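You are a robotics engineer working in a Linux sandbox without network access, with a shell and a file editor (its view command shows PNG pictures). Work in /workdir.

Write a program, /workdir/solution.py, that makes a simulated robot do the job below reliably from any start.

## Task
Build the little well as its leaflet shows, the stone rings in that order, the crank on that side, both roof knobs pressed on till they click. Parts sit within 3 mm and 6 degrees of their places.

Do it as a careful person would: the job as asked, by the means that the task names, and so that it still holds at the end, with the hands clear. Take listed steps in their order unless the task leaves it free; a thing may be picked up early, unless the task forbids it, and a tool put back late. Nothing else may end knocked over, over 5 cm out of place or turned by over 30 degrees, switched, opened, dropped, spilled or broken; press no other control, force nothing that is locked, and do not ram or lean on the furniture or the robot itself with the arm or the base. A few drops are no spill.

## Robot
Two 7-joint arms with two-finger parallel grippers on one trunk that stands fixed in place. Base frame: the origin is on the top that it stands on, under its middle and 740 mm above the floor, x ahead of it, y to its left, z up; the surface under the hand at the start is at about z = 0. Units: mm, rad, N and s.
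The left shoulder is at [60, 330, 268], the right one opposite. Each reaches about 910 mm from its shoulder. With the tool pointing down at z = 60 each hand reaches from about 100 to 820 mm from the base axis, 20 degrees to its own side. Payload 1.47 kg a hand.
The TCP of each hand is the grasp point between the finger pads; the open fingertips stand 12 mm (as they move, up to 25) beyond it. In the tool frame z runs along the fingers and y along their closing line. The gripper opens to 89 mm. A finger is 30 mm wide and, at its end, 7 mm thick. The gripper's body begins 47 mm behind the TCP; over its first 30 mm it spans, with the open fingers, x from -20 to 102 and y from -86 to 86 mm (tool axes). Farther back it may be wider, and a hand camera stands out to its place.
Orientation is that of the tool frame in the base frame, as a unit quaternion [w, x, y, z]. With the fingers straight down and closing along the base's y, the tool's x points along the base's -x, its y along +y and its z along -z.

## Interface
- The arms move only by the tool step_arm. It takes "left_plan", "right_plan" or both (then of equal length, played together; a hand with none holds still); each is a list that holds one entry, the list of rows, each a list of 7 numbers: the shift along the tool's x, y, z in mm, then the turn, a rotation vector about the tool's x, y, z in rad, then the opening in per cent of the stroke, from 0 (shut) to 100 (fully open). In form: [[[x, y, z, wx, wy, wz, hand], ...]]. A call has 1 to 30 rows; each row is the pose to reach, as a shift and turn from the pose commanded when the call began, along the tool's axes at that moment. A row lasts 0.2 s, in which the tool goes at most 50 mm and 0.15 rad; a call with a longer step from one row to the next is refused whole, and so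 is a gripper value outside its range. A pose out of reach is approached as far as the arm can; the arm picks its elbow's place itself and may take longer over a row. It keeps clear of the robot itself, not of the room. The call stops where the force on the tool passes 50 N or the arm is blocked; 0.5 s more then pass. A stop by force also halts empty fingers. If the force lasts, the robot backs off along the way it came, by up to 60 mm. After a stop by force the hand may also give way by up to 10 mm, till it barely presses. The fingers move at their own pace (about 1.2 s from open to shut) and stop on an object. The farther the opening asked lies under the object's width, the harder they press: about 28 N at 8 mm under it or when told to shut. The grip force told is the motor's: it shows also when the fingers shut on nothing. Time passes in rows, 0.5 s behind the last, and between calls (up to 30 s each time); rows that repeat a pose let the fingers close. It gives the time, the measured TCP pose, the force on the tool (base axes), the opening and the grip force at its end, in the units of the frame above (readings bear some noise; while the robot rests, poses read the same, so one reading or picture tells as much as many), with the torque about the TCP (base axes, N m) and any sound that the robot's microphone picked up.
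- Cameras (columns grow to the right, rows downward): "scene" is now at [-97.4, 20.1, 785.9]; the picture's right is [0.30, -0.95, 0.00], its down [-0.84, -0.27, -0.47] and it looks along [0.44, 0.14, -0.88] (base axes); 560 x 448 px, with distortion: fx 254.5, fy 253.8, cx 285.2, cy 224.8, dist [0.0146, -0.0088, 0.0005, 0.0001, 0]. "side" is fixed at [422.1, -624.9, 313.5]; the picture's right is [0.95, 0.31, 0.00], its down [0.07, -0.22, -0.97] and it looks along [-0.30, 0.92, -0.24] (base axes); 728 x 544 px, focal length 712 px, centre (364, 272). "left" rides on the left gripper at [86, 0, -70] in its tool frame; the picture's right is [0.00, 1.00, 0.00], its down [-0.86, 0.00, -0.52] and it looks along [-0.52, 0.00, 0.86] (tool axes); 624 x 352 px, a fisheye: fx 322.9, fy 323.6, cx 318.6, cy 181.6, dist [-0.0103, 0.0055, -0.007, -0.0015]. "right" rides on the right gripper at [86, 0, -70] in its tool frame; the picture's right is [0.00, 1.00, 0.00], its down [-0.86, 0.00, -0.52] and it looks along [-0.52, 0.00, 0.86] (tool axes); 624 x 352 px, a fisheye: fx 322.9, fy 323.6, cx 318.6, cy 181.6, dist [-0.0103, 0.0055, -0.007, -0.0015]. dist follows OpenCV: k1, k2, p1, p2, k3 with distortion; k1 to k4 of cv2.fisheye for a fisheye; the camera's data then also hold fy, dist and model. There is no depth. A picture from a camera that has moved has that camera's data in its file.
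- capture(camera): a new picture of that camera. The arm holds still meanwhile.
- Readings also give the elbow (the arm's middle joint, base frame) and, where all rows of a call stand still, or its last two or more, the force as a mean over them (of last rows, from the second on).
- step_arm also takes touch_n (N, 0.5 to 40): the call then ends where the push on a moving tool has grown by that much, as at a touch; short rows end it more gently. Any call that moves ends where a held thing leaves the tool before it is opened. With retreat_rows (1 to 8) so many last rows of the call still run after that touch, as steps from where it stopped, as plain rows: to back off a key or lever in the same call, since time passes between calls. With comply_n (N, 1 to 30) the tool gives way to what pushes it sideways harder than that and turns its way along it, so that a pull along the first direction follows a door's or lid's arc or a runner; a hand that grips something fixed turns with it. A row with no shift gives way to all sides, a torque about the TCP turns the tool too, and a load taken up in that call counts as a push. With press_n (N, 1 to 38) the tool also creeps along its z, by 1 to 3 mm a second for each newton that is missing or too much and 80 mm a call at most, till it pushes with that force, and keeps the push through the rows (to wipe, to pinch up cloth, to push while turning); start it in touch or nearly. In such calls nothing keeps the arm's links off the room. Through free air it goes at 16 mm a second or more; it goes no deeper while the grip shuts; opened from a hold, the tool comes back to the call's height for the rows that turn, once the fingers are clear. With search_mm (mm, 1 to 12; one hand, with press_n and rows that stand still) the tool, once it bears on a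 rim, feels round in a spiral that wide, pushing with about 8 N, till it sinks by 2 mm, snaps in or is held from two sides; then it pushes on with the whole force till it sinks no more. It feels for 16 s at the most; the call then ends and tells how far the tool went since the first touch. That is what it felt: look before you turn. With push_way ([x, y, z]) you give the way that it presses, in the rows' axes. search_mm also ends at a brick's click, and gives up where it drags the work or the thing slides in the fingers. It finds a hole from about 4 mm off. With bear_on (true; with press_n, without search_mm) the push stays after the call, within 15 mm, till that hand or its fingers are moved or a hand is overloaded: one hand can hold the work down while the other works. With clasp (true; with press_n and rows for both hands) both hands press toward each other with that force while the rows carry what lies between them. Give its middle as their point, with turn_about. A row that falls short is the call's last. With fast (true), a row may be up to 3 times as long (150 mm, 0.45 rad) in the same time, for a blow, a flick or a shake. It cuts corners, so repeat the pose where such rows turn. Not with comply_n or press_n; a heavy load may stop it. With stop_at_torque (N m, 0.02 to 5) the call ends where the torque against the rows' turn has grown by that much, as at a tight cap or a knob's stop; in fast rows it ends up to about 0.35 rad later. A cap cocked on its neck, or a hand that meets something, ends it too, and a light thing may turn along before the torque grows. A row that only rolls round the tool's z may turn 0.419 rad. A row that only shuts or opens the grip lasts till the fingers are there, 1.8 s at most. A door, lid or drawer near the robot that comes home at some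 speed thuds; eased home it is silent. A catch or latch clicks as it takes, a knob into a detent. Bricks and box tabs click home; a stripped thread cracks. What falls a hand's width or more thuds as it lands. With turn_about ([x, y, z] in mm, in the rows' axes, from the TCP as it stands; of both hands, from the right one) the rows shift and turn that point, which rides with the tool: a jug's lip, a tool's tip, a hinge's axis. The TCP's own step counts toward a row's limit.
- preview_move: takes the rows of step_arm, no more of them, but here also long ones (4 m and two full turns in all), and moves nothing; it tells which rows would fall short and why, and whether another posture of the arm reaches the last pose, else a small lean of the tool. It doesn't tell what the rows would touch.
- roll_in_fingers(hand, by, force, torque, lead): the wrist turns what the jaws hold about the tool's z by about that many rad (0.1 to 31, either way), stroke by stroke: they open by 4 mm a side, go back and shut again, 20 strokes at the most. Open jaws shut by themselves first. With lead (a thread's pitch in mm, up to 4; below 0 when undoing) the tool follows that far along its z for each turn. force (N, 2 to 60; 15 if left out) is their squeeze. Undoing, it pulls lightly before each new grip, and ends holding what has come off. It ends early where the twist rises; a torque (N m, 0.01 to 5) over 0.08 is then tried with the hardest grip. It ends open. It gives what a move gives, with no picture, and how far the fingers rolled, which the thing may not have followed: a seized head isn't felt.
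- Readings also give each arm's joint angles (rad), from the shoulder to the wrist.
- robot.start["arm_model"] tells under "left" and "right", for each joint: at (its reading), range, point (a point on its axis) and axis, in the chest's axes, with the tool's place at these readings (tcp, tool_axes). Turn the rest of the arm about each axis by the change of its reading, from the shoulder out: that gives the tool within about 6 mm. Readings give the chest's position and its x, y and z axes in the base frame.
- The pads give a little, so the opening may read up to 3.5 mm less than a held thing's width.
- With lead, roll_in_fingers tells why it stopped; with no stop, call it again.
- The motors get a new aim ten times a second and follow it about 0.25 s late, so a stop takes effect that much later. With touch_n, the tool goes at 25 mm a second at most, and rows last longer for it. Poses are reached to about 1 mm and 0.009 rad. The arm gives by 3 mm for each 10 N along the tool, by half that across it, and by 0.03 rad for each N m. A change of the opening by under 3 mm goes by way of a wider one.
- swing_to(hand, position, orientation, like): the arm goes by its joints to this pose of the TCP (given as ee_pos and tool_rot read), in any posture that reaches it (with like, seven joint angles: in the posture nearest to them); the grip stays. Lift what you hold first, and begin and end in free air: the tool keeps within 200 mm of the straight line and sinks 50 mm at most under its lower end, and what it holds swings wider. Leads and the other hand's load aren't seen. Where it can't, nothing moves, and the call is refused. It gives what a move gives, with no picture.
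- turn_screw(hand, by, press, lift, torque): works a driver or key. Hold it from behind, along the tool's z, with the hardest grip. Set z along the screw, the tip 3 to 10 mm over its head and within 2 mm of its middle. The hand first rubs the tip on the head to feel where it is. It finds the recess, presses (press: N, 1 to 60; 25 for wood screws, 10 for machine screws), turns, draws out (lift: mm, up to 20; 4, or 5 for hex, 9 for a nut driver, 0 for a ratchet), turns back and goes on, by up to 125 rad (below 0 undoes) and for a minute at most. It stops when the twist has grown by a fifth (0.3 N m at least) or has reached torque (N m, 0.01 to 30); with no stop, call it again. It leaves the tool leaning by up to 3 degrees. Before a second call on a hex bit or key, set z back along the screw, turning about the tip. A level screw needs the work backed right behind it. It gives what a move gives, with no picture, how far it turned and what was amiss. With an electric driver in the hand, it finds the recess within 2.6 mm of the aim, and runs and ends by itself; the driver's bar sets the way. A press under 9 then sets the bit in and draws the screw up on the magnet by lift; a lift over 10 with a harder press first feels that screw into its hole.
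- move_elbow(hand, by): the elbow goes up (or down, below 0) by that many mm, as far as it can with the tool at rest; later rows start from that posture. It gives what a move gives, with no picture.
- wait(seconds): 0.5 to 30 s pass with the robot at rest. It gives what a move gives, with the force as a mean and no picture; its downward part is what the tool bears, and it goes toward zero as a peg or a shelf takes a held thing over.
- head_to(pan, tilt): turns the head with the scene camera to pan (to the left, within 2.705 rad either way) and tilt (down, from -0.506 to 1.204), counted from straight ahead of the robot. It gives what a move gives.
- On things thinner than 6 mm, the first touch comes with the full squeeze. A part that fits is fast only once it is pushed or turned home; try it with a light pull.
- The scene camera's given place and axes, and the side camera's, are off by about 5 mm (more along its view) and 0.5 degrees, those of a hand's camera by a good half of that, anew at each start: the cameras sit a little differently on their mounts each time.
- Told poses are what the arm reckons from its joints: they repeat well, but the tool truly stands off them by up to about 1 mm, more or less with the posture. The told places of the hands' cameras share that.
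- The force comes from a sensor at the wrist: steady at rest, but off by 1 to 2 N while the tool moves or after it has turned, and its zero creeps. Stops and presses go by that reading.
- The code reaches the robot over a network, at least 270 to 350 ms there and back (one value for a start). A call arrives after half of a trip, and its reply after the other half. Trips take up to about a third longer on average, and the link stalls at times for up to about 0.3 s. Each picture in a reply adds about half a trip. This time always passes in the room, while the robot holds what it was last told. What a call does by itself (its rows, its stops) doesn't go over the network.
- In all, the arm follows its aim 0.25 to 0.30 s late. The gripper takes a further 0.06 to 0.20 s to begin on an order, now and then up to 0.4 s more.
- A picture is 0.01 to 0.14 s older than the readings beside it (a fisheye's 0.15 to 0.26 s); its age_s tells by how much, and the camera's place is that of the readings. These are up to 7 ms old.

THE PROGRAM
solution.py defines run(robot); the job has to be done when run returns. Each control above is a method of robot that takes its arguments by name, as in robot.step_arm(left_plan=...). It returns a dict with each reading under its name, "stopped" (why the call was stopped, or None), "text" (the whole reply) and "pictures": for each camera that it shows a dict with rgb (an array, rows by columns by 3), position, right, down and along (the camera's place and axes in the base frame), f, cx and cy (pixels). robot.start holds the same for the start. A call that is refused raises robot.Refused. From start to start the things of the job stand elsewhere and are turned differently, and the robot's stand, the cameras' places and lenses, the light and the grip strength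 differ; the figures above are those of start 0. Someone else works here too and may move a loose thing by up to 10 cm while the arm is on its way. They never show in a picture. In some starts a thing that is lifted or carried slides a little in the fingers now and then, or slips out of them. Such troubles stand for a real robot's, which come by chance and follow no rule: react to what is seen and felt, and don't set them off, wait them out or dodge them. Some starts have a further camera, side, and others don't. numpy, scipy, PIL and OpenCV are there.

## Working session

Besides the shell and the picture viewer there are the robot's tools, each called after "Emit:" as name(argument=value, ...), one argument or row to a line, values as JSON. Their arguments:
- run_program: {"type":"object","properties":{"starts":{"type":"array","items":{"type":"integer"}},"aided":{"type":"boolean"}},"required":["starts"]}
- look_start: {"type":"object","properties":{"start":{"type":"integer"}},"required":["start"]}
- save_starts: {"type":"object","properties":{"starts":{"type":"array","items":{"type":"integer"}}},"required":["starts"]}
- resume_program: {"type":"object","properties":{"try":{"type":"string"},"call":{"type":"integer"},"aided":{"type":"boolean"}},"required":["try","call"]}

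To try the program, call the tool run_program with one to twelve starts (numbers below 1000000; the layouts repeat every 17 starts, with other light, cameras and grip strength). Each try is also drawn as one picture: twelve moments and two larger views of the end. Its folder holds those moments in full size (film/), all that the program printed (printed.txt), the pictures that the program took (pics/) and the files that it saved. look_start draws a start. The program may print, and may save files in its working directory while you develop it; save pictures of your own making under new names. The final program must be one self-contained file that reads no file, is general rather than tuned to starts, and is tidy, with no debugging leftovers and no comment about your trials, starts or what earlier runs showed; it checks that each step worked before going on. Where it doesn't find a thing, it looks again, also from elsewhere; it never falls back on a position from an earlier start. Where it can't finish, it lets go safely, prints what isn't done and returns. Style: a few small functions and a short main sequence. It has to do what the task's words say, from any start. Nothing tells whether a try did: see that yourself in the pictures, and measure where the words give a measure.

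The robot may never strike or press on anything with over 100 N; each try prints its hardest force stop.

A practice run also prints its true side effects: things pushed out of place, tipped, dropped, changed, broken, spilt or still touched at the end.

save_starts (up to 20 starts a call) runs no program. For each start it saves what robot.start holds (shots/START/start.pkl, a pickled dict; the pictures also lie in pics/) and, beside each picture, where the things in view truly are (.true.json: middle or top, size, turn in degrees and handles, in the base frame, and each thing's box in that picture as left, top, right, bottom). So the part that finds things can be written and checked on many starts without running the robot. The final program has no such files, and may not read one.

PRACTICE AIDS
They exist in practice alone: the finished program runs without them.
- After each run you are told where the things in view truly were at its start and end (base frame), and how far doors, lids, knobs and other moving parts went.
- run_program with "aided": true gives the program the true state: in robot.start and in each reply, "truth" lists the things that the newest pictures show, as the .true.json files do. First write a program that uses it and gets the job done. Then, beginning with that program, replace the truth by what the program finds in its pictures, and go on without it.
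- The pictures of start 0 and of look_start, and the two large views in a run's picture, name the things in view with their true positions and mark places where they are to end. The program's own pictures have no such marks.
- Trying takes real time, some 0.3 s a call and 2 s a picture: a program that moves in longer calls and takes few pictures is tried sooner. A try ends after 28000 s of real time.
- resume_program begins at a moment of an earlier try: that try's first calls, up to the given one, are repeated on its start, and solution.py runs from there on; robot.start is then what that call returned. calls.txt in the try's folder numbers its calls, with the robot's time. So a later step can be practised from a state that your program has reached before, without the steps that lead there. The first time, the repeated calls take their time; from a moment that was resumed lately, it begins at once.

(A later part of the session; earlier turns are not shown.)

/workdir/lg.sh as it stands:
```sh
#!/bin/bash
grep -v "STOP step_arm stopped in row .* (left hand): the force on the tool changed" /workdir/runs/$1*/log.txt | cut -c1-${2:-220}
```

Emit:
run_program(
  starts=[73,80,83,72,75,76,77,78,68,69,70,71],
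  aided=true,
)

```text
start 73: the program ran to its end; ended at 322 s after 174 calls; force stops 0; side effects: wish ring1 is still touched; picture: runs/025_start73/film.png
truly, at the start (base frame, mm): grey stone ring middle [491.0, -50.0, 6.0], turned 48.0 degrees; cream stone ring middle [161.0, 348.0, 6.0], turned 8.0 degrees; grey stone ring middle [423.0, 337.0, 6.0], turned 42.0 degrees; red stone ring middle [187.0, 40.0, 6.0], turned -28.0 degrees; well post middle [271.0, 352.0, 84.0], turned -171.0 degrees; well post middle [331.0, 361.0, 84.0], turned -171.0 degrees; windlass middle [437.0, 114.0, 6.0], turned -90.0 degrees; tie beam middle [380.0, 218.0, 5.0], turned 87.0 degrees; well roof middle [371.0, 461.0, 18.0], turned -29.0 degrees; toy pail middle [290.0, 56.0, 17.0], turned -83.0 degrees; roof knob middle [330.0, 63.0, 9.0], turned 178.0 degrees; roof knob middle [344.0, 10.0, 9.0], turned 54.0 degrees; well leaflet middle [592.0, 288.0, 133.0], turned -86.0 degrees; burner cap middle [456.0, -185.0, 7.0], turned 90.0 degrees; pan support middle [301.0, -225.0, 25.0], turned 92.0 degrees; post block middle [302.0, 350.0, 12.0], turned 99.0 degrees
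truly, at the end (base frame, mm): grey stone ring middle [491.0, -50.0, 6.0], turned 48.0 degrees; cream stone ring middle [290.0, 197.0, 84.0], turned 30.0 degrees; grey stone ring middle [292.0, 199.0, 20.0], turned 16.0 degrees; red stone ring middle [187.0, 40.0, 6.0], turned -28.0 degrees; well post middle [273.0, -37.0, 79.0], turned 120.0 degrees; well post middle [330.0, 360.0, 84.0], turned -171.0 degrees; windlass middle [437.0, 114.0, 6.0], turned -90.0 degrees; tie beam middle [380.0, 218.0, 5.0], turned 87.0 degrees; well roof middle [371.0, 461.0, 18.0], turned -29.0 degrees; toy pail middle [290.0, 56.0, 17.0], turned -83.0 degrees; roof knob middle [330.0, 63.0, 9.0], turned 178.0 degrees; roof knob middle [344.0, 10.0, 9.0], turned 54.0 degrees; well base middle [284.0, 199.0, 30.0], turned -90.0 degrees; post block middle [302.0, 350.0, 12.0], turned 99.0 degrees; well leaflet middle [592.0, 288.0, 133.0], turned -86.0 degrees; gas ring middle [346.0, -440.0, 42.0], turned -90.0 degrees
Trying anew: the grey ring slipped out of the fingers
Trying anew: the cream ring didn't go in
Trying anew: found no clear way
Trying anew: found no clear way
Trying anew: found no clear way
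Trying anew: found no clear way
Trying anew: found no clear way
Trying anew: found no clear way
Trying anew: found no clear way
Not done: gave up on the cream ring; left to fit: cream ring, grey ring, red ring, pail, post, post, windlass, beam, roof, knob, knob
Couldn't withdraw: found no clear way

start 80: the program ran to its end; ended at 232 s after 113 calls; force stops 0; side effects: wish ring2 is still touched; picture: runs/025_start80/film.png
truly, at the start (base frame, mm): grey stone ring middle [386.0, 43.0, 6.0], turned -53.0 degrees; cream stone ring middle [241.0, 3.0, 6.0], turned -90.0 degrees; grey stone ring middle [158.0, 335.0, 6.0], turned 80.0 degrees; red stone ring middle [387.0, 198.0, 6.0], turned -83.0 degrees; well post middle [248.0, 379.0, 84.0], turned -167.0 degrees; well post middle [307.0, 393.0, 84.0], turned -167.0 degrees; windlass middle [471.0, 116.0, 6.0], turned -90.0 degrees; tie beam middle [408.0, 318.0, 5.0], turned 134.0 degrees; well roof middle [423.0, 457.0, 18.0], turned -10.0 degrees; toy pail middle [335.0, -80.0, 17.0], turned -26.0 degrees; roof knob middle [222.0, 56.0, 9.0], turned 98.0 degrees; roof knob middle [182.0, -47.0, 9.0], turned 48.0 degrees; well leaflet middle [633.0, 203.0, 133.0], turned -91.0 degrees; well base middle [286.0, 200.0, 30.0], turned -90.0 degrees; post block middle [279.0, 380.0, 12.0], turned 103.0 degrees; burner cap middle [456.0, -185.0, 7.0], turned 90.0 degrees
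truly, at the end (base frame, mm): grey stone ring middle [294.0, 200.0, 20.0], turned -38.0 degrees; cream stone ring middle [295.0, 200.0, 32.0], turned -15.0 degrees; grey stone ring middle [157.0, 336.0, 17.0], turned 80.0 degrees; red stone ring middle [387.0, 198.0, 6.0], turned -83.0 degrees; well post middle [272.0, -16.0, 79.0], turned 120.0 degrees; well post middle [307.0, 393.0, 84.0], turned -167.0 degrees; windlass middle [471.0, 116.0, 6.0], turned -90.0 degrees; tie beam middle [408.0, 318.0, 5.0], turned 134.0 degrees; well roof middle [423.0, 457.0, 18.0], turned -10.0 degrees; toy pail middle [335.0, -80.0, 17.0], turned -26.0 degrees; roof knob middle [222.0, 56.0, 9.0], turned 98.0 degrees; roof knob middle [182.0, -47.0, 9.0], turned 48.0 degrees; post block middle [279.0, 380.0, 12.0], turned 103.0 degrees; well base middle [286.0, 200.0, 30.0], turned -90.0 degrees; gas ring middle [346.0, -440.0, 42.0], turned -90.0 degrees; pan support middle [301.0, -225.0, 25.0], turned 92.0 degrees
Trying anew: a move fell short
Trying anew: a move fell short
Trying anew: a move fell short
Trying anew: a move fell short
Trying anew: a move fell short
Trying anew: a move fell short
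Trying anew: a move fell short
Trying anew: a move fell short
Not done: gave up on the grey ring; left to fit: grey ring, red ring, pail, post, post, windlass, beam, roof, knob, knob
Couldn't withdraw: a move fell short

start 83: the program ran to its end; ended at 900 s after 448 calls; force stops 0; side effects: none; picture: runs/025_start83/film.png
truly, at the start (base frame, mm): grey stone ring middle [270.0, -13.0, 6.0], turned -81.0 degrees; cream stone ring middle [343.0, 54.0, 6.0], turned -93.0 degrees; grey stone ring middle [127.0, 45.0, 6.0], turned -46.0 degrees; red stone ring middle [139.0, 147.0, 6.0], turned -90.0 degrees; well post middle [274.0, 363.0, 84.0], turned -172.0 degrees; well post middle [333.0, 372.0, 84.0], turned -172.0 degrees; windlass middle [411.0, 226.0, 6.0], turned -118.0 degrees; tie beam middle [491.0, 205.0, 5.0], turned 90.0 degrees; well roof middle [511.0, 467.0, 18.0], turned 20.0 degrees; toy pail middle [282.0, 79.0, 17.0], turned -19.0 degrees; roof knob middle [163.0, 320.0, 9.0], turned 5.0 degrees; roof knob middle [138.0, -18.0, 9.0], turned -150.0 degrees; post block middle [304.0, 361.0, 12.0], turned 98.0 degrees; well leaflet middle [622.0, 172.0, 133.0], turned -91.0 degrees; well base middle [286.0, 200.0, 30.0], turned -90.0 degrees; burner cap middle [456.0, -185.0, 7.0], turned 90.0 degrees
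truly, at the end (base frame, mm): grey stone ring middle [295.0, 199.0, 20.0], turned -37.0 degrees; cream stone ring middle [294.0, 201.0, 32.0], turned -62.0 degrees; grey stone ring middle [295.0, 200.0, 44.0], turned -1.0 degrees; red stone ring middle [294.0, 201.0, 56.0], turned -75.0 degrees; well post middle [300.0, 252.0, 92.0], turned -90.0 degrees; well post middle [299.0, 148.0, 92.0], turned -90.0 degrees; windlass middle [301.0, 211.0, 94.0], turned 90.0 degrees; tie beam middle [306.0, 201.0, 131.0], turned 89.0 degrees; well roof middle [306.0, 201.0, 146.0], turned -91.0 degrees; toy pail middle [254.0, 244.0, 31.0], turned 88.0 degrees; roof knob middle [163.0, 320.0, 9.0], turned 5.0 degrees; roof knob middle [308.0, 243.0, 171.0], turned -89.0 degrees; gas ring middle [346.0, -440.0, 42.0], turned -90.0 degrees; post block middle [305.0, 361.0, 12.0], turned 98.0 degrees; well base middle [286.0, 200.0, 30.0], turned -90.0 degrees; pan support middle [301.0, -225.0, 25.0], turned 92.0 degrees
Trying anew: the pail slipped out of the fingers
Trying anew: the windlass slipped out of the fingers
Trying anew: the knob slipped out of the fingers
Trying anew: the knob doesn't sit right
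Trying anew: a move fell short
Trying anew: missed the knob
Trying anew: a move fell short
Trying anew: a move fell short
Trying anew: a move fell short
Trying anew: a move fell short
Not done: gave up on the knob; left to fit: knob, knob

start 72: the program ran to its end; ended at 1020 s after 564 calls; force stops 0; side effects: none; picture: runs/025_start72/film.png
truly, at the start (base frame, mm): grey stone ring middle [260.0, 63.0, 6.0], turned -99.0 degrees; cream stone ring middle [136.0, 224.0, 6.0], turned 173.0 degrees; grey stone ring middle [458.0, -31.0, 6.0], turned 145.0 degrees; red stone ring middle [361.0, -31.0, 6.0], turned 111.0 degrees; well post middle [181.0, 345.0, 84.0], turned 164.0 degrees; well post middle [239.0, 328.0, 84.0], turned 164.0 degrees; windlass middle [434.0, 107.0, 6.0], turned -103.0 degrees; tie beam middle [425.0, 290.0, 5.0], turned 11.0 degrees; well roof middle [413.0, 441.0, 18.0], turned 149.0 degrees; toy pail middle [141.0, -9.0, 17.0], turned 71.0 degrees; roof knob middle [463.0, -114.0, 9.0], turned -179.0 degrees; roof knob middle [166.0, 78.0, 9.0], turned -96.0 degrees; well base middle [286.0, 200.0, 30.0], turned -90.0 degrees; well leaflet middle [618.0, 203.0, 133.0], turned -92.0 degrees; post block middle [208.0, 330.0, 12.0], turned 74.0 degrees; burner cap middle [456.0, -185.0, 7.0], turned 90.0 degrees
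truly, at the end (base frame, mm): grey stone ring middle [294.0, 200.0, 20.0], turned -68.0 degrees; cream stone ring middle [294.0, 200.0, 32.0], turned -76.0 degrees; grey stone ring middle [294.0, 200.0, 44.0], turned 159.0 degrees; red stone ring middle [294.0, 199.0, 56.0], turned 124.0 degrees; well post middle [300.0, 252.0, 92.0], turned -89.0 degrees; well post middle [299.0, 148.0, 92.0], turned -90.0 degrees; windlass middle [299.0, 188.0, 94.0], turned -90.0 degrees; tie beam middle [307.0, 199.0, 131.0], turned -90.0 degrees; well roof middle [306.0, 199.0, 146.0], turned 90.0 degrees; toy pail middle [254.0, 244.0, 31.0], turned -90.0 degrees; roof knob middle [306.0, 252.0, 173.0], turned -133.0 degrees; roof knob middle [196.0, 159.0, 7.0], turned -122.0 degrees; gas ring middle [346.0, -440.0, 42.0], turned -90.0 degrees; well base middle [286.0, 200.0, 30.0], turned -90.0 degrees; post block middle [208.0, 330.0, 12.0], turned 74.0 degrees; pan support middle [301.0, -225.0, 25.0], turned 92.0 degrees
Trying anew: the roof slipped out of the fingers
Trying anew: the knob slipped out of the fingers
Trying anew: the knob slipped out of the fingers
Trying anew: found no clear way
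Trying anew: found no clear way
Trying anew: found no clear way
Trying anew: found no clear way
Trying anew: found no clear way
Trying anew: the knob slipped out of the fingers
Trying anew: the knob doesn't sit right
Not done: gave up on the knob; left to fit: knob

start 75: the program ran to its end; ended at 416 s after 174 calls; force stops 0; side effects: none; picture: runs/025_start75/film.png
truly, at the start (base frame, mm): grey stone ring middle [290.0, -53.0, 6.0], turned 5.0 degrees; cream stone ring middle [97.0, 123.0, 6.0], turned -33.0 degrees; grey stone ring middle [338.0, 138.0, 6.0], turned -91.0 degrees; red stone ring middle [120.0, -113.0, 6.0], turned 173.0 degrees; well post middle [177.0, 277.0, 84.0], turned -179.0 degrees; well post middle [237.0, 278.0, 84.0], turned -179.0 degrees; windlass middle [396.0, 144.0, 6.0], turned -90.0 degrees; tie beam middle [447.0, 160.0, 5.0], turned 88.0 degrees; well roof middle [267.0, 383.0, 18.0], turned 20.0 degrees; toy pail middle [436.0, -53.0, 17.0], turned 63.0 degrees; roof knob middle [337.0, 31.0, 9.0], turned -166.0 degrees; roof knob middle [378.0, -16.0, 9.0], turned 145.0 degrees; burner cap middle [406.0, -235.0, 7.0], turned 90.0 degrees; well leaflet middle [580.0, 150.0, 133.0], turned -90.0 degrees; burner crown middle [406.0, -325.0, 11.0], turned -20.0 degrees; pan support middle [251.0, -275.0, 25.0], turned 92.0 degrees
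truly, at the end (base frame, mm): grey stone ring middle [245.0, 149.0, 44.0], turned 63.0 degrees; cream stone ring middle [245.0, 149.0, 32.0], turned -30.0 degrees; grey stone ring middle [244.0, 149.0, 20.0], turned 45.0 degrees; red stone ring middle [245.0, 149.0, 56.0], turned -126.0 degrees; well post middle [177.0, 277.0, 84.0], turned -179.0 degrees; well post middle [237.0, 278.0, 84.0], turned -179.0 degrees; windlass middle [396.0, 144.0, 6.0], turned -90.0 degrees; tie beam middle [447.0, 160.0, 5.0], turned 88.0 degrees; well roof middle [267.0, 383.0, 18.0], turned 20.0 degrees; toy pail middle [389.0, -65.0, 10.0], turned -102.0 degrees; roof knob middle [337.0, 31.0, 9.0], turned -166.0 degrees; roof knob middle [376.0, -12.0, 9.0], turned 145.0 degrees; gas ring middle [296.0, -490.0, 42.0], turned -90.0 degrees; burner crown middle [406.0, -325.0, 11.0], turned -20.0 degrees; pan support middle [251.0, -275.0, 25.0], turned 92.0 degrees; post block middle [207.0, 271.0, 12.0], turned 91.0 degrees
Trying anew: the grey ring slipped out of the fingers
Trying anew: the pail slipped out of the fingers
Trying anew: can't get at the pail
Trying anew: can't get at the pail
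Trying anew: can't get at the pail
Trying anew: can't get at the pail
Trying anew: can't get at the pail
Trying anew: can't get at the pail
Not done: gave up on the pail; left to fit: pail, post, post, windlass, beam, roof, knob, knob

start 76: the program ran to its end; ended at 1700 s after 1105 calls; force stops 0; side effects: none; picture: runs/025_start76/film.png
truly, at the start (base frame, mm): grey stone ring middle [406.0, 0.0, 6.0], turned 177.0 degrees; cream stone ring middle [209.0, 71.0, 6.0], turned -123.0 degrees; grey stone ring middle [437.0, -86.0, 6.0], turned -93.0 degrees; red stone ring middle [128.0, 48.0, 6.0], turned -176.0 degrees; well post middle [330.0, 346.0, 84.0], turned 178.0 degrees; well post middle [390.0, 344.0, 84.0], turned 178.0 degrees; windlass middle [453.0, 248.0, 6.0], turned -97.0 degrees; tie beam middle [391.0, 185.0, 5.0], turned 93.0 degrees; well roof middle [274.0, 450.0, 18.0], turned -9.0 degrees; toy pail middle [299.0, 17.0, 17.0], turned -119.0 degrees; roof knob middle [380.0, -70.0, 9.0], turned -13.0 degrees; roof knob middle [352.0, 71.0, 9.0], turned -70.0 degrees; post block middle [360.0, 339.0, 12.0], turned 88.0 degrees; burner cap middle [456.0, -185.0, 7.0], turned 90.0 degrees; well leaflet middle [625.0, 156.0, 133.0], turned -91.0 degrees; pan support middle [301.0, -225.0, 25.0], turned 92.0 degrees
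truly, at the end (base frame, mm): grey stone ring middle [295.0, 200.0, 44.0], turned -161.0 degrees; cream stone ring middle [294.0, 200.0, 32.0], turned -90.0 degrees; grey stone ring middle [295.0, 200.0, 20.0], turned -34.0 degrees; red stone ring middle [295.0, 200.0, 56.0], turned -130.0 degrees; well post middle [300.0, 148.0, 92.0], turned -90.0 degrees; well post middle [300.0, 252.0, 92.0], turned -90.0 degrees; windlass middle [299.0, 187.0, 91.0], turned -89.0 degrees; tie beam middle [307.0, 199.0, 131.0], turned 90.0 degrees; well roof middle [307.0, 200.0, 146.0], turned -90.0 degrees; toy pail middle [254.0, 245.0, 31.0], turned -90.0 degrees; roof knob middle [266.0, -36.0, 7.0], turned -167.0 degrees; roof knob middle [306.0, 252.0, 173.0], turned -40.0 degrees; gas ring middle [346.0, -440.0, 42.0], turned -90.0 degrees; post block middle [360.0, 339.0, 12.0], turned 88.0 degrees; well base middle [286.0, 200.0, 30.0], turned -90.0 degrees; pan support middle [301.0, -225.0, 25.0], turned 92.0 degrees
Trying anew: the grey ring slipped out of the fingers
Trying anew: the windlass slipped out of the fingers
Trying anew: the roof slipped out of the fingers
Trying anew: the knob slipped out of the fingers
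Trying anew: the knob isn't between the fingers
Trying anew: the knob didn't go in
Trying anew: the knob didn't go in
Trying anew: the knob didn't go in
Trying anew: the knob didn't go in
Trying anew: the knob didn't go in
Trying anew: the knob didn't go in
Trying anew: the knob didn't go in
Not done: gave up on the knob; left to fit: knob

start 77: the program ran to its end; ended at 1553 s after 793 calls; force stops 0; side effects: none; picture: runs/025_start77/film.png
truly, at the start (base frame, mm): grey stone ring middle [386.0, -2.0, 6.0], turned 102.0 degrees; cream stone ring middle [121.0, 8.0, 6.0], turned -17.0 degrees; grey stone ring middle [298.0, 19.0, 6.0], turned -71.0 degrees; red stone ring middle [216.0, -83.0, 6.0], turned 117.0 degrees; well post middle [200.0, 313.0, 84.0], turned -178.0 degrees; well post middle [260.0, 315.0, 84.0], turned -178.0 degrees; windlass middle [397.0, 144.0, 6.0], turned -90.0 degrees; tie beam middle [325.0, 239.0, 5.0], turned 89.0 degrees; well roof middle [375.0, 386.0, 18.0], turned -164.0 degrees; toy pail middle [414.0, 267.0, 17.0], turned 82.0 degrees; roof knob middle [138.0, 66.0, 9.0], turned 52.0 degrees; roof knob middle [154.0, -142.0, 9.0], turned -78.0 degrees; post block middle [231.0, 308.0, 12.0], turned 92.0 degrees; well leaflet middle [575.0, 156.0, 133.0], turned -91.0 degrees; well base middle [236.0, 150.0, 30.0], turned -90.0 degrees; burner cap middle [406.0, -235.0, 7.0], turned 90.0 degrees
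truly, at the end (base frame, mm): grey stone ring middle [244.0, 150.0, 20.0], turned 132.0 degrees; cream stone ring middle [244.0, 150.0, 32.0], turned -77.0 degrees; grey stone ring middle [244.0, 150.0, 44.0], turned 82.0 degrees; red stone ring middle [244.0, 151.0, 56.0], turned 100.0 degrees; well post middle [250.0, 98.0, 92.0], turned -90.0 degrees; well post middle [249.0, 202.0, 92.0], turned -90.0 degrees; windlass middle [250.0, 139.0, 94.0], turned -90.0 degrees; tie beam middle [256.0, 150.0, 131.0], turned 90.0 degrees; well roof middle [256.0, 149.0, 146.0], turned 90.0 degrees; toy pail middle [204.0, 194.0, 31.0], turned 90.0 degrees; roof knob middle [256.0, -91.0, 9.0], turned -43.0 degrees; roof knob middle [256.0, 202.0, 173.0], turned -9.0 degrees; gas ring middle [296.0, -490.0, 42.0], turned -90.0 degrees; burner crown middle [406.0, -325.0, 11.0], turned -20.0 degrees; pan support middle [251.0, -275.0, 25.0], turned 92.0 degrees; post block middle [230.0, 308.0, 12.0], turned 92.0 degrees
Trying anew: the pail slipped out of the fingers
Trying anew: the pail doesn't sit right
Trying anew: can't make out the post in the fingers
Trying anew: the knob slipped out of the fingers
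Trying anew: the knob didn't go in
Not done: gave up on the knob; left to fit: knob, knob

start 78: the program ran to its end; ended at 1215 s after 645 calls; force stops 0; side effects: none; picture: runs/025_start78/film.png
truly, at the start (base frame, mm): grey stone ring middle [465.0, 11.0, 6.0], turned -56.0 degrees; cream stone ring middle [120.0, 94.0, 6.0], turned -15.0 degrees; grey stone ring middle [276.0, 40.0, 6.0], turned -65.0 degrees; red stone ring middle [329.0, -62.0, 6.0], turned -82.0 degrees; well post middle [196.0, 372.0, 84.0], turned -177.0 degrees; well post middle [256.0, 375.0, 84.0], turned -177.0 degrees; windlass middle [449.0, 208.0, 6.0], turned -89.0 degrees; tie beam middle [502.0, 178.0, 5.0], turned -86.0 degrees; well roof middle [358.0, 382.0, 18.0], turned 86.0 degrees; toy pail middle [411.0, 104.0, 17.0], turned -141.0 degrees; roof knob middle [196.0, -12.0, 9.0], turned 93.0 degrees; roof knob middle [385.0, 284.0, 9.0], turned -148.0 degrees; well base middle [286.0, 200.0, 30.0], turned -90.0 degrees; well leaflet middle [630.0, 200.0, 133.0], turned -90.0 degrees; post block middle [226.0, 368.0, 12.0], turned 93.0 degrees; burner cap middle [456.0, -185.0, 7.0], turned 90.0 degrees
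truly, at the end (base frame, mm): grey stone ring middle [294.0, 201.0, 20.0], turned -42.0 degrees; cream stone ring middle [295.0, 201.0, 32.0], turned 30.0 degrees; grey stone ring middle [293.0, 200.0, 44.0], turned -27.0 degrees; red stone ring middle [294.0, 200.0, 56.0], turned -53.0 degrees; well post middle [300.0, 252.0, 92.0], turned -90.0 degrees; well post middle [300.0, 148.0, 92.0], turned -90.0 degrees; windlass middle [300.0, 188.0, 94.0], turned -90.0 degrees; tie beam middle [307.0, 199.0, 131.0], turned -90.0 degrees; well roof middle [306.0, 200.0, 146.0], turned 90.0 degrees; toy pail middle [254.0, 244.0, 31.0], turned 91.0 degrees; roof knob middle [304.0, 236.0, 171.0], turned 73.0 degrees; roof knob middle [306.0, 252.0, 173.0], turned 17.0 degrees; gas ring middle [346.0, -440.0, 42.0], turned -90.0 degrees; well base middle [286.0, 200.0, 30.0], turned -90.0 degrees; post block middle [226.0, 368.0, 12.0], turned 93.0 degrees; pan support middle [301.0, -225.0, 25.0], turned 92.0 degrees
Trying anew: the grey ring slipped out of the fingers
Trying anew: the grey ring isn't between the fingers
Trying anew: the post slipped out of the fingers
Trying anew: the roof slipped out of the fingers
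Trying anew: the knob slipped out of the fingers
Trying anew: missed the knob
Trying anew: the knob didn't go in
Trying anew: the knob doesn't sit right
Trying anew: a move fell short
Trying anew: a move fell short
Trying anew: found no clear way
Trying anew: found no clear way
Not done: gave up on the knob; left to fit: knob, knob

start 68: the program ran to its end; ended at 443 s after 224 calls; force stops 0; side effects: none; picture: runs/025_start68/film.png
truly, at the start (base frame, mm): grey stone ring middle [373.0, -25.0, 6.0], turned 173.0 degrees; cream stone ring middle [78.0, 188.0, 6.0], turned -173.0 degrees; grey stone ring middle [67.0, 102.0, 6.0], turned -135.0 degrees; red stone ring middle [233.0, -111.0, 6.0], turned 171.0 degrees; well post middle [196.0, 310.0, 84.0], turned 178.0 degrees; well post middle [256.0, 308.0, 84.0], turned 178.0 degrees; windlass middle [357.0, 243.0, 6.0], turned -116.0 degrees; tie beam middle [433.0, 152.0, 5.0], turned 91.0 degrees; well roof middle [274.0, 395.0, 18.0], turned 168.0 degrees; toy pail middle [178.0, -6.0, 17.0], turned -168.0 degrees; roof knob middle [114.0, -41.0, 9.0], turned 174.0 degrees; roof knob middle [392.0, 129.0, 9.0], turned 166.0 degrees; burner cap middle [406.0, -235.0, 7.0], turned 90.0 degrees; well leaflet middle [574.0, 79.0, 133.0], turned -93.0 degrees; post block middle [226.0, 303.0, 12.0], turned 88.0 degrees; pan support middle [251.0, -275.0, 25.0], turned 92.0 degrees
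truly, at the end (base frame, mm): grey stone ring middle [245.0, 150.0, 20.0], turned -157.0 degrees; cream stone ring middle [244.0, 150.0, 32.0], turned -112.0 degrees; grey stone ring middle [244.0, 149.0, 44.0], turned -105.0 degrees; red stone ring middle [244.0, 149.0, 56.0], turned -144.0 degrees; well post middle [249.0, 202.0, 93.0], turned -90.0 degrees; well post middle [250.0, 98.0, 93.0], turned -90.0 degrees; windlass middle [311.0, 194.0, 8.0], turned -99.0 degrees; tie beam middle [433.0, 152.0, 5.0], turned 91.0 degrees; well roof middle [274.0, 395.0, 18.0], turned 168.0 degrees; toy pail middle [204.0, 195.0, 31.0], turned 88.0 degrees; roof knob middle [114.0, -41.0, 9.0], turned 174.0 degrees; roof knob middle [392.0, 129.0, 9.0], turned 166.0 degrees; gas ring middle [296.0, -490.0, 42.0], turned -90.0 degrees; burner crown middle [406.0, -325.0, 11.0], turned -20.0 degrees; pan support middle [251.0, -275.0, 25.0], turned 92.0 degrees; post block middle [227.0, 303.0, 12.0], turned 88.0 degrees
Trying anew: the windlass slipped out of the fingers
Trying anew: can't get at the windlass
Trying anew: can't get at the windlass
Trying anew: can't get at the windlass
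Trying anew: can't get at the windlass
Trying anew: can't get at the windlass
Trying anew: can't get at the windlass
Trying anew: can't get at the windlass
Not done: gave up on the windlass; left to fit: windlass, beam, roof, knob, knob

start 69: the program ran to its end; ended at 814 s after 402 calls; force stops 0; side effects: none; picture: runs/025_start69/film.png
truly, at the start (base frame, mm): grey stone ring middle [268.0, 329.0, 6.0], turned 140.0 degrees; cream stone ring middle [81.0, 432.0, 6.0], turned -7.0 degrees; grey stone ring middle [398.0, 460.0, 6.0], turned -6.0 degrees; red stone ring middle [126.0, 646.0, 6.0], turned -107.0 degrees; well post middle [271.0, 723.0, 84.0], turned 176.0 degrees; well post middle [331.0, 719.0, 84.0], turned 176.0 degrees; windlass middle [429.0, 578.0, 6.0], turned -62.0 degrees; tie beam middle [257.0, 842.0, 5.0], turned 13.0 degrees; well roof middle [419.0, 812.0, 18.0], turned 8.0 degrees; toy pail middle [384.0, 322.0, 17.0], turned -105.0 degrees; roof knob middle [431.0, 704.0, 9.0], turned 125.0 degrees; roof knob middle [500.0, 475.0, 9.0], turned 139.0 degrees; gas ring middle [346.0, -40.0, 42.0], turned -90.0 degrees; burner crown middle [456.0, 125.0, 11.0], turned -20.0 degrees; pan support middle [301.0, 175.0, 25.0], turned 92.0 degrees; gas ring leaflet middle [630.0, -40.0, 133.0], turned -90.0 degrees
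truly, at the end (base frame, mm): grey stone ring middle [294.0, 600.0, 44.0], turned -176.0 degrees; cream stone ring middle [294.0, 600.0, 32.0], turned 36.0 degrees; grey stone ring middle [294.0, 601.0, 20.0], turned -7.0 degrees; red stone ring middle [294.0, 600.0, 56.0], turned -137.0 degrees; well post middle [300.0, 548.0, 92.0], turned -90.0 degrees; well post middle [299.0, 652.0, 92.0], turned -90.0 degrees; windlass middle [299.0, 589.0, 94.0], turned -90.0 degrees; tie beam middle [307.0, 601.0, 131.0], turned -90.0 degrees; well roof middle [306.0, 600.0, 146.0], turned -90.0 degrees; toy pail middle [254.0, 645.0, 31.0], turned 89.0 degrees; roof knob middle [361.0, 700.0, 7.0], turned 68.0 degrees; roof knob middle [306.0, 652.0, 173.0], turned 169.0 degrees; tall peg middle [370.0, -443.0, 62.0], turned 90.0 degrees; tall peg middle [282.0, -443.0, 62.0], turned 90.0 degrees; short peg middle [326.0, -443.0, 41.0], turned 90.0 degrees; short peg middle [414.0, -443.0, 41.0], turned 90.0 degrees
Trying anew: the pail slipped out of the fingers
Trying anew: the pail isn't between the fingers
Trying anew: the roof slipped out of the fingers
Trying anew: the knob slipped out of the fingers
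Trying anew: can't get at the knob
Trying anew: can't get at the knob
Trying anew: can't get at the knob
Trying anew: can't get at the knob
Trying anew: can't get at the knob
Trying anew: can't get at the knob
Trying anew: can't get at the knob
Trying anew: can't get at the knob
Not done: gave up on the knob; left to fit: knob

start 70: the program ran to its end; ended at 712 s after 317 calls; force stops 0; side effects: none; picture: runs/025_start70/film.png
truly, at the start (base frame, mm): grey stone ring middle [376.0, 60.0, 6.0], turned -15.0 degrees; cream stone ring middle [170.0, 302.0, 6.0], turned -48.0 degrees; grey stone ring middle [413.0, -27.0, 6.0], turned 144.0 degrees; red stone ring middle [174.0, 96.0, 6.0], turned -31.0 degrees; well post middle [268.0, 327.0, 84.0], turned -171.0 degrees; well post middle [328.0, 336.0, 84.0], turned -171.0 degrees; windlass middle [442.0, 204.0, 6.0], turned -96.0 degrees; tie beam middle [451.0, 362.0, 5.0], turned -177.0 degrees; well roof middle [419.0, 452.0, 18.0], turned 14.0 degrees; toy pail middle [491.0, 49.0, 17.0], turned 3.0 degrees; roof knob middle [482.0, -22.0, 9.0], turned 129.0 degrees; roof knob middle [372.0, 194.0, 9.0], turned 6.0 degrees; well leaflet middle [630.0, 200.0, 133.0], turned -90.0 degrees; post block middle [299.0, 325.0, 12.0], turned 99.0 degrees; burner cap middle [456.0, -185.0, 7.0], turned 90.0 degrees; pan support middle [301.0, -225.0, 25.0], turned 92.0 degrees
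truly, at the end (base frame, mm): grey stone ring middle [294.0, 200.0, 44.0], turned 2.0 degrees; cream stone ring middle [294.0, 200.0, 32.0], turned -47.0 degrees; grey stone ring middle [294.0, 201.0, 20.0], turned 174.0 degrees; red stone ring middle [294.0, 200.0, 56.0], turned -1.0 degrees; well post middle [300.0, 148.0, 93.0], turned -90.0 degrees; well post middle [341.0, 384.0, 20.0], turned -81.0 degrees; windlass middle [442.0, 204.0, 6.0], turned -96.0 degrees; tie beam middle [451.0, 362.0, 5.0], turned -177.0 degrees; well roof middle [266.0, -41.0, 18.0], turned -60.0 degrees; toy pail middle [253.0, 246.0, 31.0], turned -91.0 degrees; roof knob middle [482.0, -22.0, 9.0], turned 129.0 degrees; roof knob middle [372.0, 194.0, 9.0], turned 6.0 degrees; gas ring middle [346.0, -440.0, 42.0], turned -90.0 degrees; post block middle [299.0, 325.0, 12.0], turned 99.0 degrees; well base middle [286.0, 200.0, 30.0], turned -90.0 degrees; pan support middle [301.0, -225.0, 25.0], turned 92.0 degrees
Trying anew: the grey ring slipped out of the fingers
Trying anew: the pail isn't between the fingers
Trying anew: the post slipped out of the fingers
Trying anew: the post isn't between the fingers
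Trying anew: the post isn't between the fingers
Trying anew: the post isn't between the fingers
Trying anew: the post isn't between the fingers
Trying anew: the post isn't between the fingers
Trying anew: the post isn't between the fingers
Trying anew: the post isn't between the fingers
Trying anew: the post isn't between the fingers
Not done: gave up on the post; left to fit: post, windlass, beam, roof, knob, knob

start 71: the program ran to its end; ended at 761 s after 342 calls; force stops 0; side effects: wish ring2 is still touched; picture: runs/025_start71/film.png
truly, at the start (base frame, mm): grey stone ring middle [278.0, -135.0, 6.0], turned -48.0 degrees; cream stone ring middle [263.0, -24.0, 6.0], turned 38.0 degrees; grey stone ring middle [103.0, 43.0, 6.0], turned 83.0 degrees; red stone ring middle [116.0, -133.0, 6.0], turned -90.0 degrees; well post middle [200.0, 332.0, 84.0], turned 173.0 degrees; well post middle [260.0, 325.0, 84.0], turned 173.0 degrees; windlass middle [380.0, 72.0, 6.0], turned -77.0 degrees; tie beam middle [181.0, 399.0, 5.0], turned 0.0 degrees; well roof middle [391.0, 324.0, 18.0], turned -102.0 degrees; toy pail middle [425.0, -41.0, 17.0], turned -54.0 degrees; roof knob middle [126.0, 121.0, 9.0], turned -34.0 degrees; roof knob middle [475.0, -133.0, 9.0], turned -55.0 degrees; well leaflet middle [568.0, 146.0, 133.0], turned -87.0 degrees; burner cap middle [406.0, -235.0, 7.0], turned 90.0 degrees; burner crown middle [406.0, -325.0, 11.0], turned -20.0 degrees; pan support middle [251.0, -275.0, 25.0], turned 92.0 degrees
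truly, at the end (base frame, mm): grey stone ring middle [244.0, 151.0, 20.0], turned 1.0 degrees; cream stone ring middle [263.0, -24.0, 6.0], turned 38.0 degrees; grey stone ring middle [194.0, -91.0, 79.0], turned 75.0 degrees; red stone ring middle [116.0, -133.0, 6.0], turned -90.0 degrees; well post middle [200.0, 332.0, 84.0], turned 173.0 degrees; well post middle [260.0, 325.0, 84.0], turned 173.0 degrees; windlass middle [380.0, 72.0, 6.0], turned -77.0 degrees; tie beam middle [181.0, 399.0, 5.0], turned 0.0 degrees; well roof middle [391.0, 324.0, 18.0], turned -102.0 degrees; toy pail middle [425.0, -41.0, 17.0], turned -54.0 degrees; roof knob middle [126.0, 121.0, 9.0], turned -34.0 degrees; roof knob middle [475.0, -133.0, 9.0], turned -55.0 degrees; pan support middle [251.0, -275.0, 25.0], turned 92.0 degrees; well base middle [236.0, 150.0, 30.0], turned -90.0 degrees; burner cap middle [406.0, -235.0, 7.0], turned 90.0 degrees; burner crown middle [406.0, -325.0, 11.0], turned -20.0 degrees
Trying anew: the grey ring slipped out of the fingers
Not done: gave up on the grey ring; left to fit: grey ring, cream ring, grey ring, red ring, pail, post, post, windlass, beam, roof, knob, knob
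Couldn't withdraw: found no clear way
```

```bash
cd /workdir; ./lg.sh 025_start73 170 | sed -n '15,200p' | grep -v "^    truth-mine\|^insert\|^hold firm" | head -60; ./lg.sh 025_start73 170 | grep "^insert\|^hold firm\|truth-mine" | tail -42 | head -14
```

```text
wall 535 base [287.45 199.59  -0.     0.05  -0.04 -89.96] 6
== STEP 0 grey ring clock 83.80 cpu 39.19 call 23
offer grey ring 3.94 grey ring 0.06
offer grey ring 3.60 grey ring 0.36
hold grey ring cost 3.01 ready True lean 0.00 [ 0.   -0.   24.04]
look grey ring 0.55 [-0.12  0.95  0.  ] other 0.55 [424.51 336.35   0.     0.     0.     0.  ]
between 0.49 of 0.61 1.00 [0.   0.22 0.02] hold [   0.    0. -105.]
shut 52.90 spin 0.00
  STOP step_arm stopped in row 5 (left hand): the held thing left the tool; the commanded pose is now the measured one opening 0.00
TROUBLE the grey ring slipped out of the fingers 106.10 [424.8 336.   96.2]
find grey ring  0 0.00 None
hunch grey ring 1 0.63 [426.2  337.01   0.     0.     0.     0.  ]
find grey ring  1 0.48 [426.03 336.67   0.     0.     0.     0.  ]
    truth grey stone ring [491. -50.   6.] 48.00 0
    truth cream stone ring [161. 348.   6.] 8.00 0
    truth grey stone ring [425. 337.   6.] 47.00 0
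    truth red stone ring [187.  40.   6.] -28.00 0
    truth gas ring [ 346. -440.   42.] -90.00 0
offer grey ring 4.26 grey ring 0.03
offer grey ring 3.72 grey ring 0.70
hold grey ring cost 3.18 ready True lean 0.00 [ 0.   -0.   24.04]
look grey ring 0.52 [0.37 0.49 0.  ] other 0.52 [426.4  337.17   0.     0.     0.     0.  ]
between 0.46 of 0.57 1.00 [ 0.01  0.79 -0.  ] hold [  -0.    0. -165.]
shut 52.40 spin -0.00
base 0.54 0.53 [-0.6   0.01 -0.23  0.19]
base 0.58 1.58 [ 0.33 -0.16 -0.07 -0.19]
check 0.53 1.18 [-0.45 -0.23 -0.62  0.39  0.69 -0.  ]
== STEP 1 cream ring clock 169.00 cpu 62.17 call 61
offer cream ring 112.53 post inf
hold post cost 53.66 ready False lean 0.00 [ -0.     0.   116.92]
look post 0.46 [-0.52  0.73 -0.02] other 0.46 [303.19 349.47   0.     0.     0.     8.53]
between 0.60 of 0.51 0.23 [ 0.74 -0.35  0.14] hold [  0.    -0.   171.48]
shut 12.00 spin 0.00
set down post [267.3  -40.15   0.  ] tilt 0.00 7.68
offer cream ring 76.82 cream ring 0.29
refused the robot refused a move: it found no way there; nothing moved [-0.2  -0.61 -0.01  2.97  0.02  1.34  0.04] [165.08 346.78 100.64] [18.41 18.41]
refused the robot refused a move: it found no way there; nothing moved [-0.2  -0.61 -0.01  2.97  0.02  1.34  0.04] [165.08 346.78 100.64] [24.62 18.41]
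rows [ 0.01 -0.01 -0.   -0.01 -0.    0.01  0.01]
hold cream ring cost 76.44 ready True lean 32.00 [ 2.43  0.65 28.64]
look cream ring 0.46 [0.05 1.29 0.  ] other 0.46 [162.66 347.41   0.     0.     0.     0.  ]
between 0.48 of 0.51 1.00 [-1.23 -0.13 -0.01] hold [ 45.61  -6.   159.07]
shut 53.10 spin -0.00
base 0.60 0.82 [-0.12  0.42  0.29  0.02]
TROUBLE the cream ring didn't go in 314.20 [295.  199.8  97.8]
TROUBLE found no clear way 316.00 [295.  199.9 103.8]
TROUBLE found no clear way 316.00 [295.  199.9 103.8]
TROUBLE found no clear way 316.00 [295.  199.9 103.8]
TROUBLE found no clear way 316.00 [295.  199.9 103.8]
TROUBLE found no clear way 316.00 [295.  199.9 103.8]
TROUBLE found no clear way 316.00 [295.  199.9 103.8]
TROUBLE found no clear way 316.00 [295.  199.9 103.8]
FAILED gave up on the cream ring
END 316.00 76.97
    truth-mine in tool [ 1.64 -0.7   6.26] yaw  tilt 20
hold firm 0.31 [1.68 0.6  1.44] slid 0.30 [ 1.16 -0.1   3.33] 
insert [1.8 0. ] short 27.72 of 34 foot [0.34 0.07]
    truth-mine in tool [-0.34 -0.25  6.36] yaw  tilt 18
    truth-mine in tool [-1.53 -0.24  6.8 ] yaw  tilt 18
hold firm 0.32 [-0.68  0.17  0.26] slid 0.35 [-0.19 -2.4   4.26] 
insert [-1.8  0. ] short 34.57 of 34 foot [ 0.49 -0.22]
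    truth-mine in tool [-0.02 -1.15  5.88] yaw  tilt 18
    truth-mine in tool [-0.42 -1.04  6.34] yaw  tilt 18
hold firm 0.33 [ 0.26 -0.1  -0.2 ] slid 0.36 [ 2.04 -4.03  4.33] 
insert [0.9 0.9] short 27.73 of 34 foot [0.46 0.7 ]
    truth-mine in tool [-0.62 -1.18  6.59] yaw  tilt 18
    truth-mine in tool [-0.25 -1.39  6.4 ] yaw  tilt 18
hold firm 0.30 [ 0.08 -0.62  0.19] slid 0.38 [ 3.26 -5.22  4.53] 
```

```bash
cd /workdir; ./lg.sh 025_start80 200 | tail -32; echo; ./lg.sh 025_start83 200 | tail -42
```

```text
base 0.73 0.53 [-0.21 -0.39  0.17  0.02]
insert [0. 0.] short 0.36 of 34 foot [0.83 0.03]
base 0.61 1.70 [ 0.27  0.12  0.17 -0.03]
check 0.73 1.02 [-0.2  -0.04  0.19 -0.25 -1.17  0.  ]
== STEP 2 grey ring clock 165.10 cpu 52.83 call 73
offer grey ring 104.34 post inf
hold post cost 55.63 ready False lean 0.00 [ -0.     0.   116.92]
look post 0.44 [0.05 0.16 0.07] other 0.44 [279.95 380.44   0.     0.     0.    13.18]
between 0.60 of 0.45 0.23 [0.62 0.37 0.17] hold [  0.     0.   166.85]
shut 11.90 spin -0.00
    truth-mine in tool [-1.29 -0.31  0.25] yaw -0.21 tilt 0
hold firm 0.74 [-0.82  0.02 -0.03] slid 0.74 [-1.09  0.16  0.08] 
set down post [266.74 -18.89   0.  ] tilt 0.00 7.88
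offer grey ring 67.89 grey ring 0.27
refused the robot refused a move: it found no way there; nothing moved [-0.03 -0.63  0.01  2.98 -0.01  1.35 -0.02] [161.19 335.83 100.64] [57.85 16.06]
refused the robot refused a move: it found no way there; nothing moved [-0.03 -0.63  0.01  2.98 -0.01  1.35 -0.02] [161.19 335.83 100.64] [54.53 16.06]
refused the robot refused a move: it found no way there; nothing moved [-0.03 -0.63  0.01  2.98 -0.01  1.35 -0.02] [161.19 335.83 100.64] [53.87 16.06]
TROUBLE a move fell short 209.20 [169.3 331.3 103.2]
offer grey ring 87.54 grey ring 0.27
hold grey ring cost 67.27 ready True lean 32.00 [ 2.52 -0.   28.64]
look grey ring 0.48 [0.93 0.29 0.  ] other 0.48 [159.61 336.11   0.     0.     0.     0.  ]
between 0.37 of 0.53 1.00 [-0.54 -0.57  0.03] hold [ 49.61  -0.   173.03]
shut 53.70 spin 0.00
TROUBLE a move fell short 224.40 [161.5 335.8  39.1]
TROUBLE a move fell short 225.50 [161.6 335.9  39. ]
TROUBLE a move fell short 226.50 [161.7 335.9  39. ]
TROUBLE a move fell short 227.60 [161.7 335.9  39. ]
TROUBLE a move fell short 228.70 [161.7 335.9  39. ]
TROUBLE a move fell short 229.80 [161.6 335.9  39. ]
TROUBLE a move fell short 230.90 [161.7 335.9  39. ]
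FAILED gave up on the grey ring
END 231.90 64.30

insert [0. 0.] short 0.01 of 7 foot [0.73 0.1 ]
base 0.38 0.68 [ 0.24  0.12 -0.25  0.14]
  roof 0.52 1.76 [ -1.    20.91 127.3   -0.3   -0.     0.18]
check 0.28 1.19 [-2.77 -3.39 -0.78  0.14  0.24  0.  ]
TROUBLE the knob doesn't sit right 806.10 [304.2 250.4 219.5]
offer knob 59.33 knob 0.00
offer knob 45.47 knob 0.10
refused the robot refused a move: it found no way there; nothing moved [ 0.05 -0.6  -0.01  2.97  0.02  1.33  0.04] [166.22 320.15  98.13] [61.3  19.27]
refused the robot refused a move: it found no way there; nothing moved [ 0.05 -0.6  -0.01  2.97  0.02  1.33  0.04] [166.22 320.15  98.13] [66.32 19.27]
TROUBLE a move fell short 819.60 [170.5 319.4 102.5]
offer knob 59.76 knob 0.00
offer knob 64.36 knob 0.10
hold knob cost 59.75 ready True lean 8.00 [ 0.57  0.99 29.83]
look knob 0.25 [ 2.36 -4.21  0.  ] other 0.12 [309.9  248.71 164.02   0.63  -0.34 -90.19]
between 0.31 of 0.27 0.76 [ 0.26  1.02 -0.01] hold [ -6.74  -6.6  -89.51]
shut 18.40 spin -0.00
TROUBLE missed the knob 842.90 [310.7 246.4 192.6]
offer knob 134.85 knob 0.00
offer knob 64.98 knob 0.08
refused the robot refused a move: it found no way there; nothing moved [-0.12 -0.6   0.18  2.97  0.11  1.33 -0.05] [166.22 320.15  98.13] [86.14 19.27]
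refused the robot refused a move: it found no way there; nothing moved [-0.12 -0.6   0.18  2.97  0.11  1.33 -0.05] [166.22 320.15  98.13] [98.6  19.27]
TROUBLE a move fell short 859.50 [171.1 319.9 100.2]
offer knob 134.71 knob 0.00
offer knob 84.58 knob 0.08
refused the robot refused a move: it found no way there; nothing moved [-0.12 -0.6   0.18  2.97  0.11  1.33 -0.05] [166.22 320.15  98.13] [24.46 19.27]
rows [ 0.08  0.   -0.09 -0.01 -0.04 -0.01  0.04]
hold knob cost 36.15 ready True lean 32.00 [ 1.95 -0.   32.13]
look knob 0.44 [-0.05 -0.49  0.  ] other 0.45 [164.11 319.64   0.     0.     0.     0.  ]
offer knob 134.72 knob 0.00
offer knob 84.64 knob 0.09
refused the robot refused a move: it found no way there; nothing moved [-0.12 -0.6   0.18  2.97  0.11  1.33 -0.05] [166.18 319.66  98.13] [23.18 19.06]
TROUBLE a move fell short 878.20 [170.6 320.4 100.5]
offer knob 134.72 knob 0.00
offer knob 104.63 knob 0.09
refused the robot refused a move: it found no way there; nothing moved [-0.12 -0.6   0.18  2.97  0.11  1.33 -0.05] [166.18 319.66  98.13] [23.18 19.06]
TROUBLE a move fell short 886.50 [170.6 320.4 100.5]
offer knob 134.72 knob 0.00
offer knob 124.61 knob 0.09
refused the robot refused a move: it found no way there; nothing moved [-0.12 -0.6   0.18  2.97  0.11  1.33 -0.05] [166.18 319.66  98.13] [23.18 19.06]
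TROUBLE a move fell short 894.80 [170.6 320.4 100.5]
FAILED gave up on the knob
END 900.00 206.46
```

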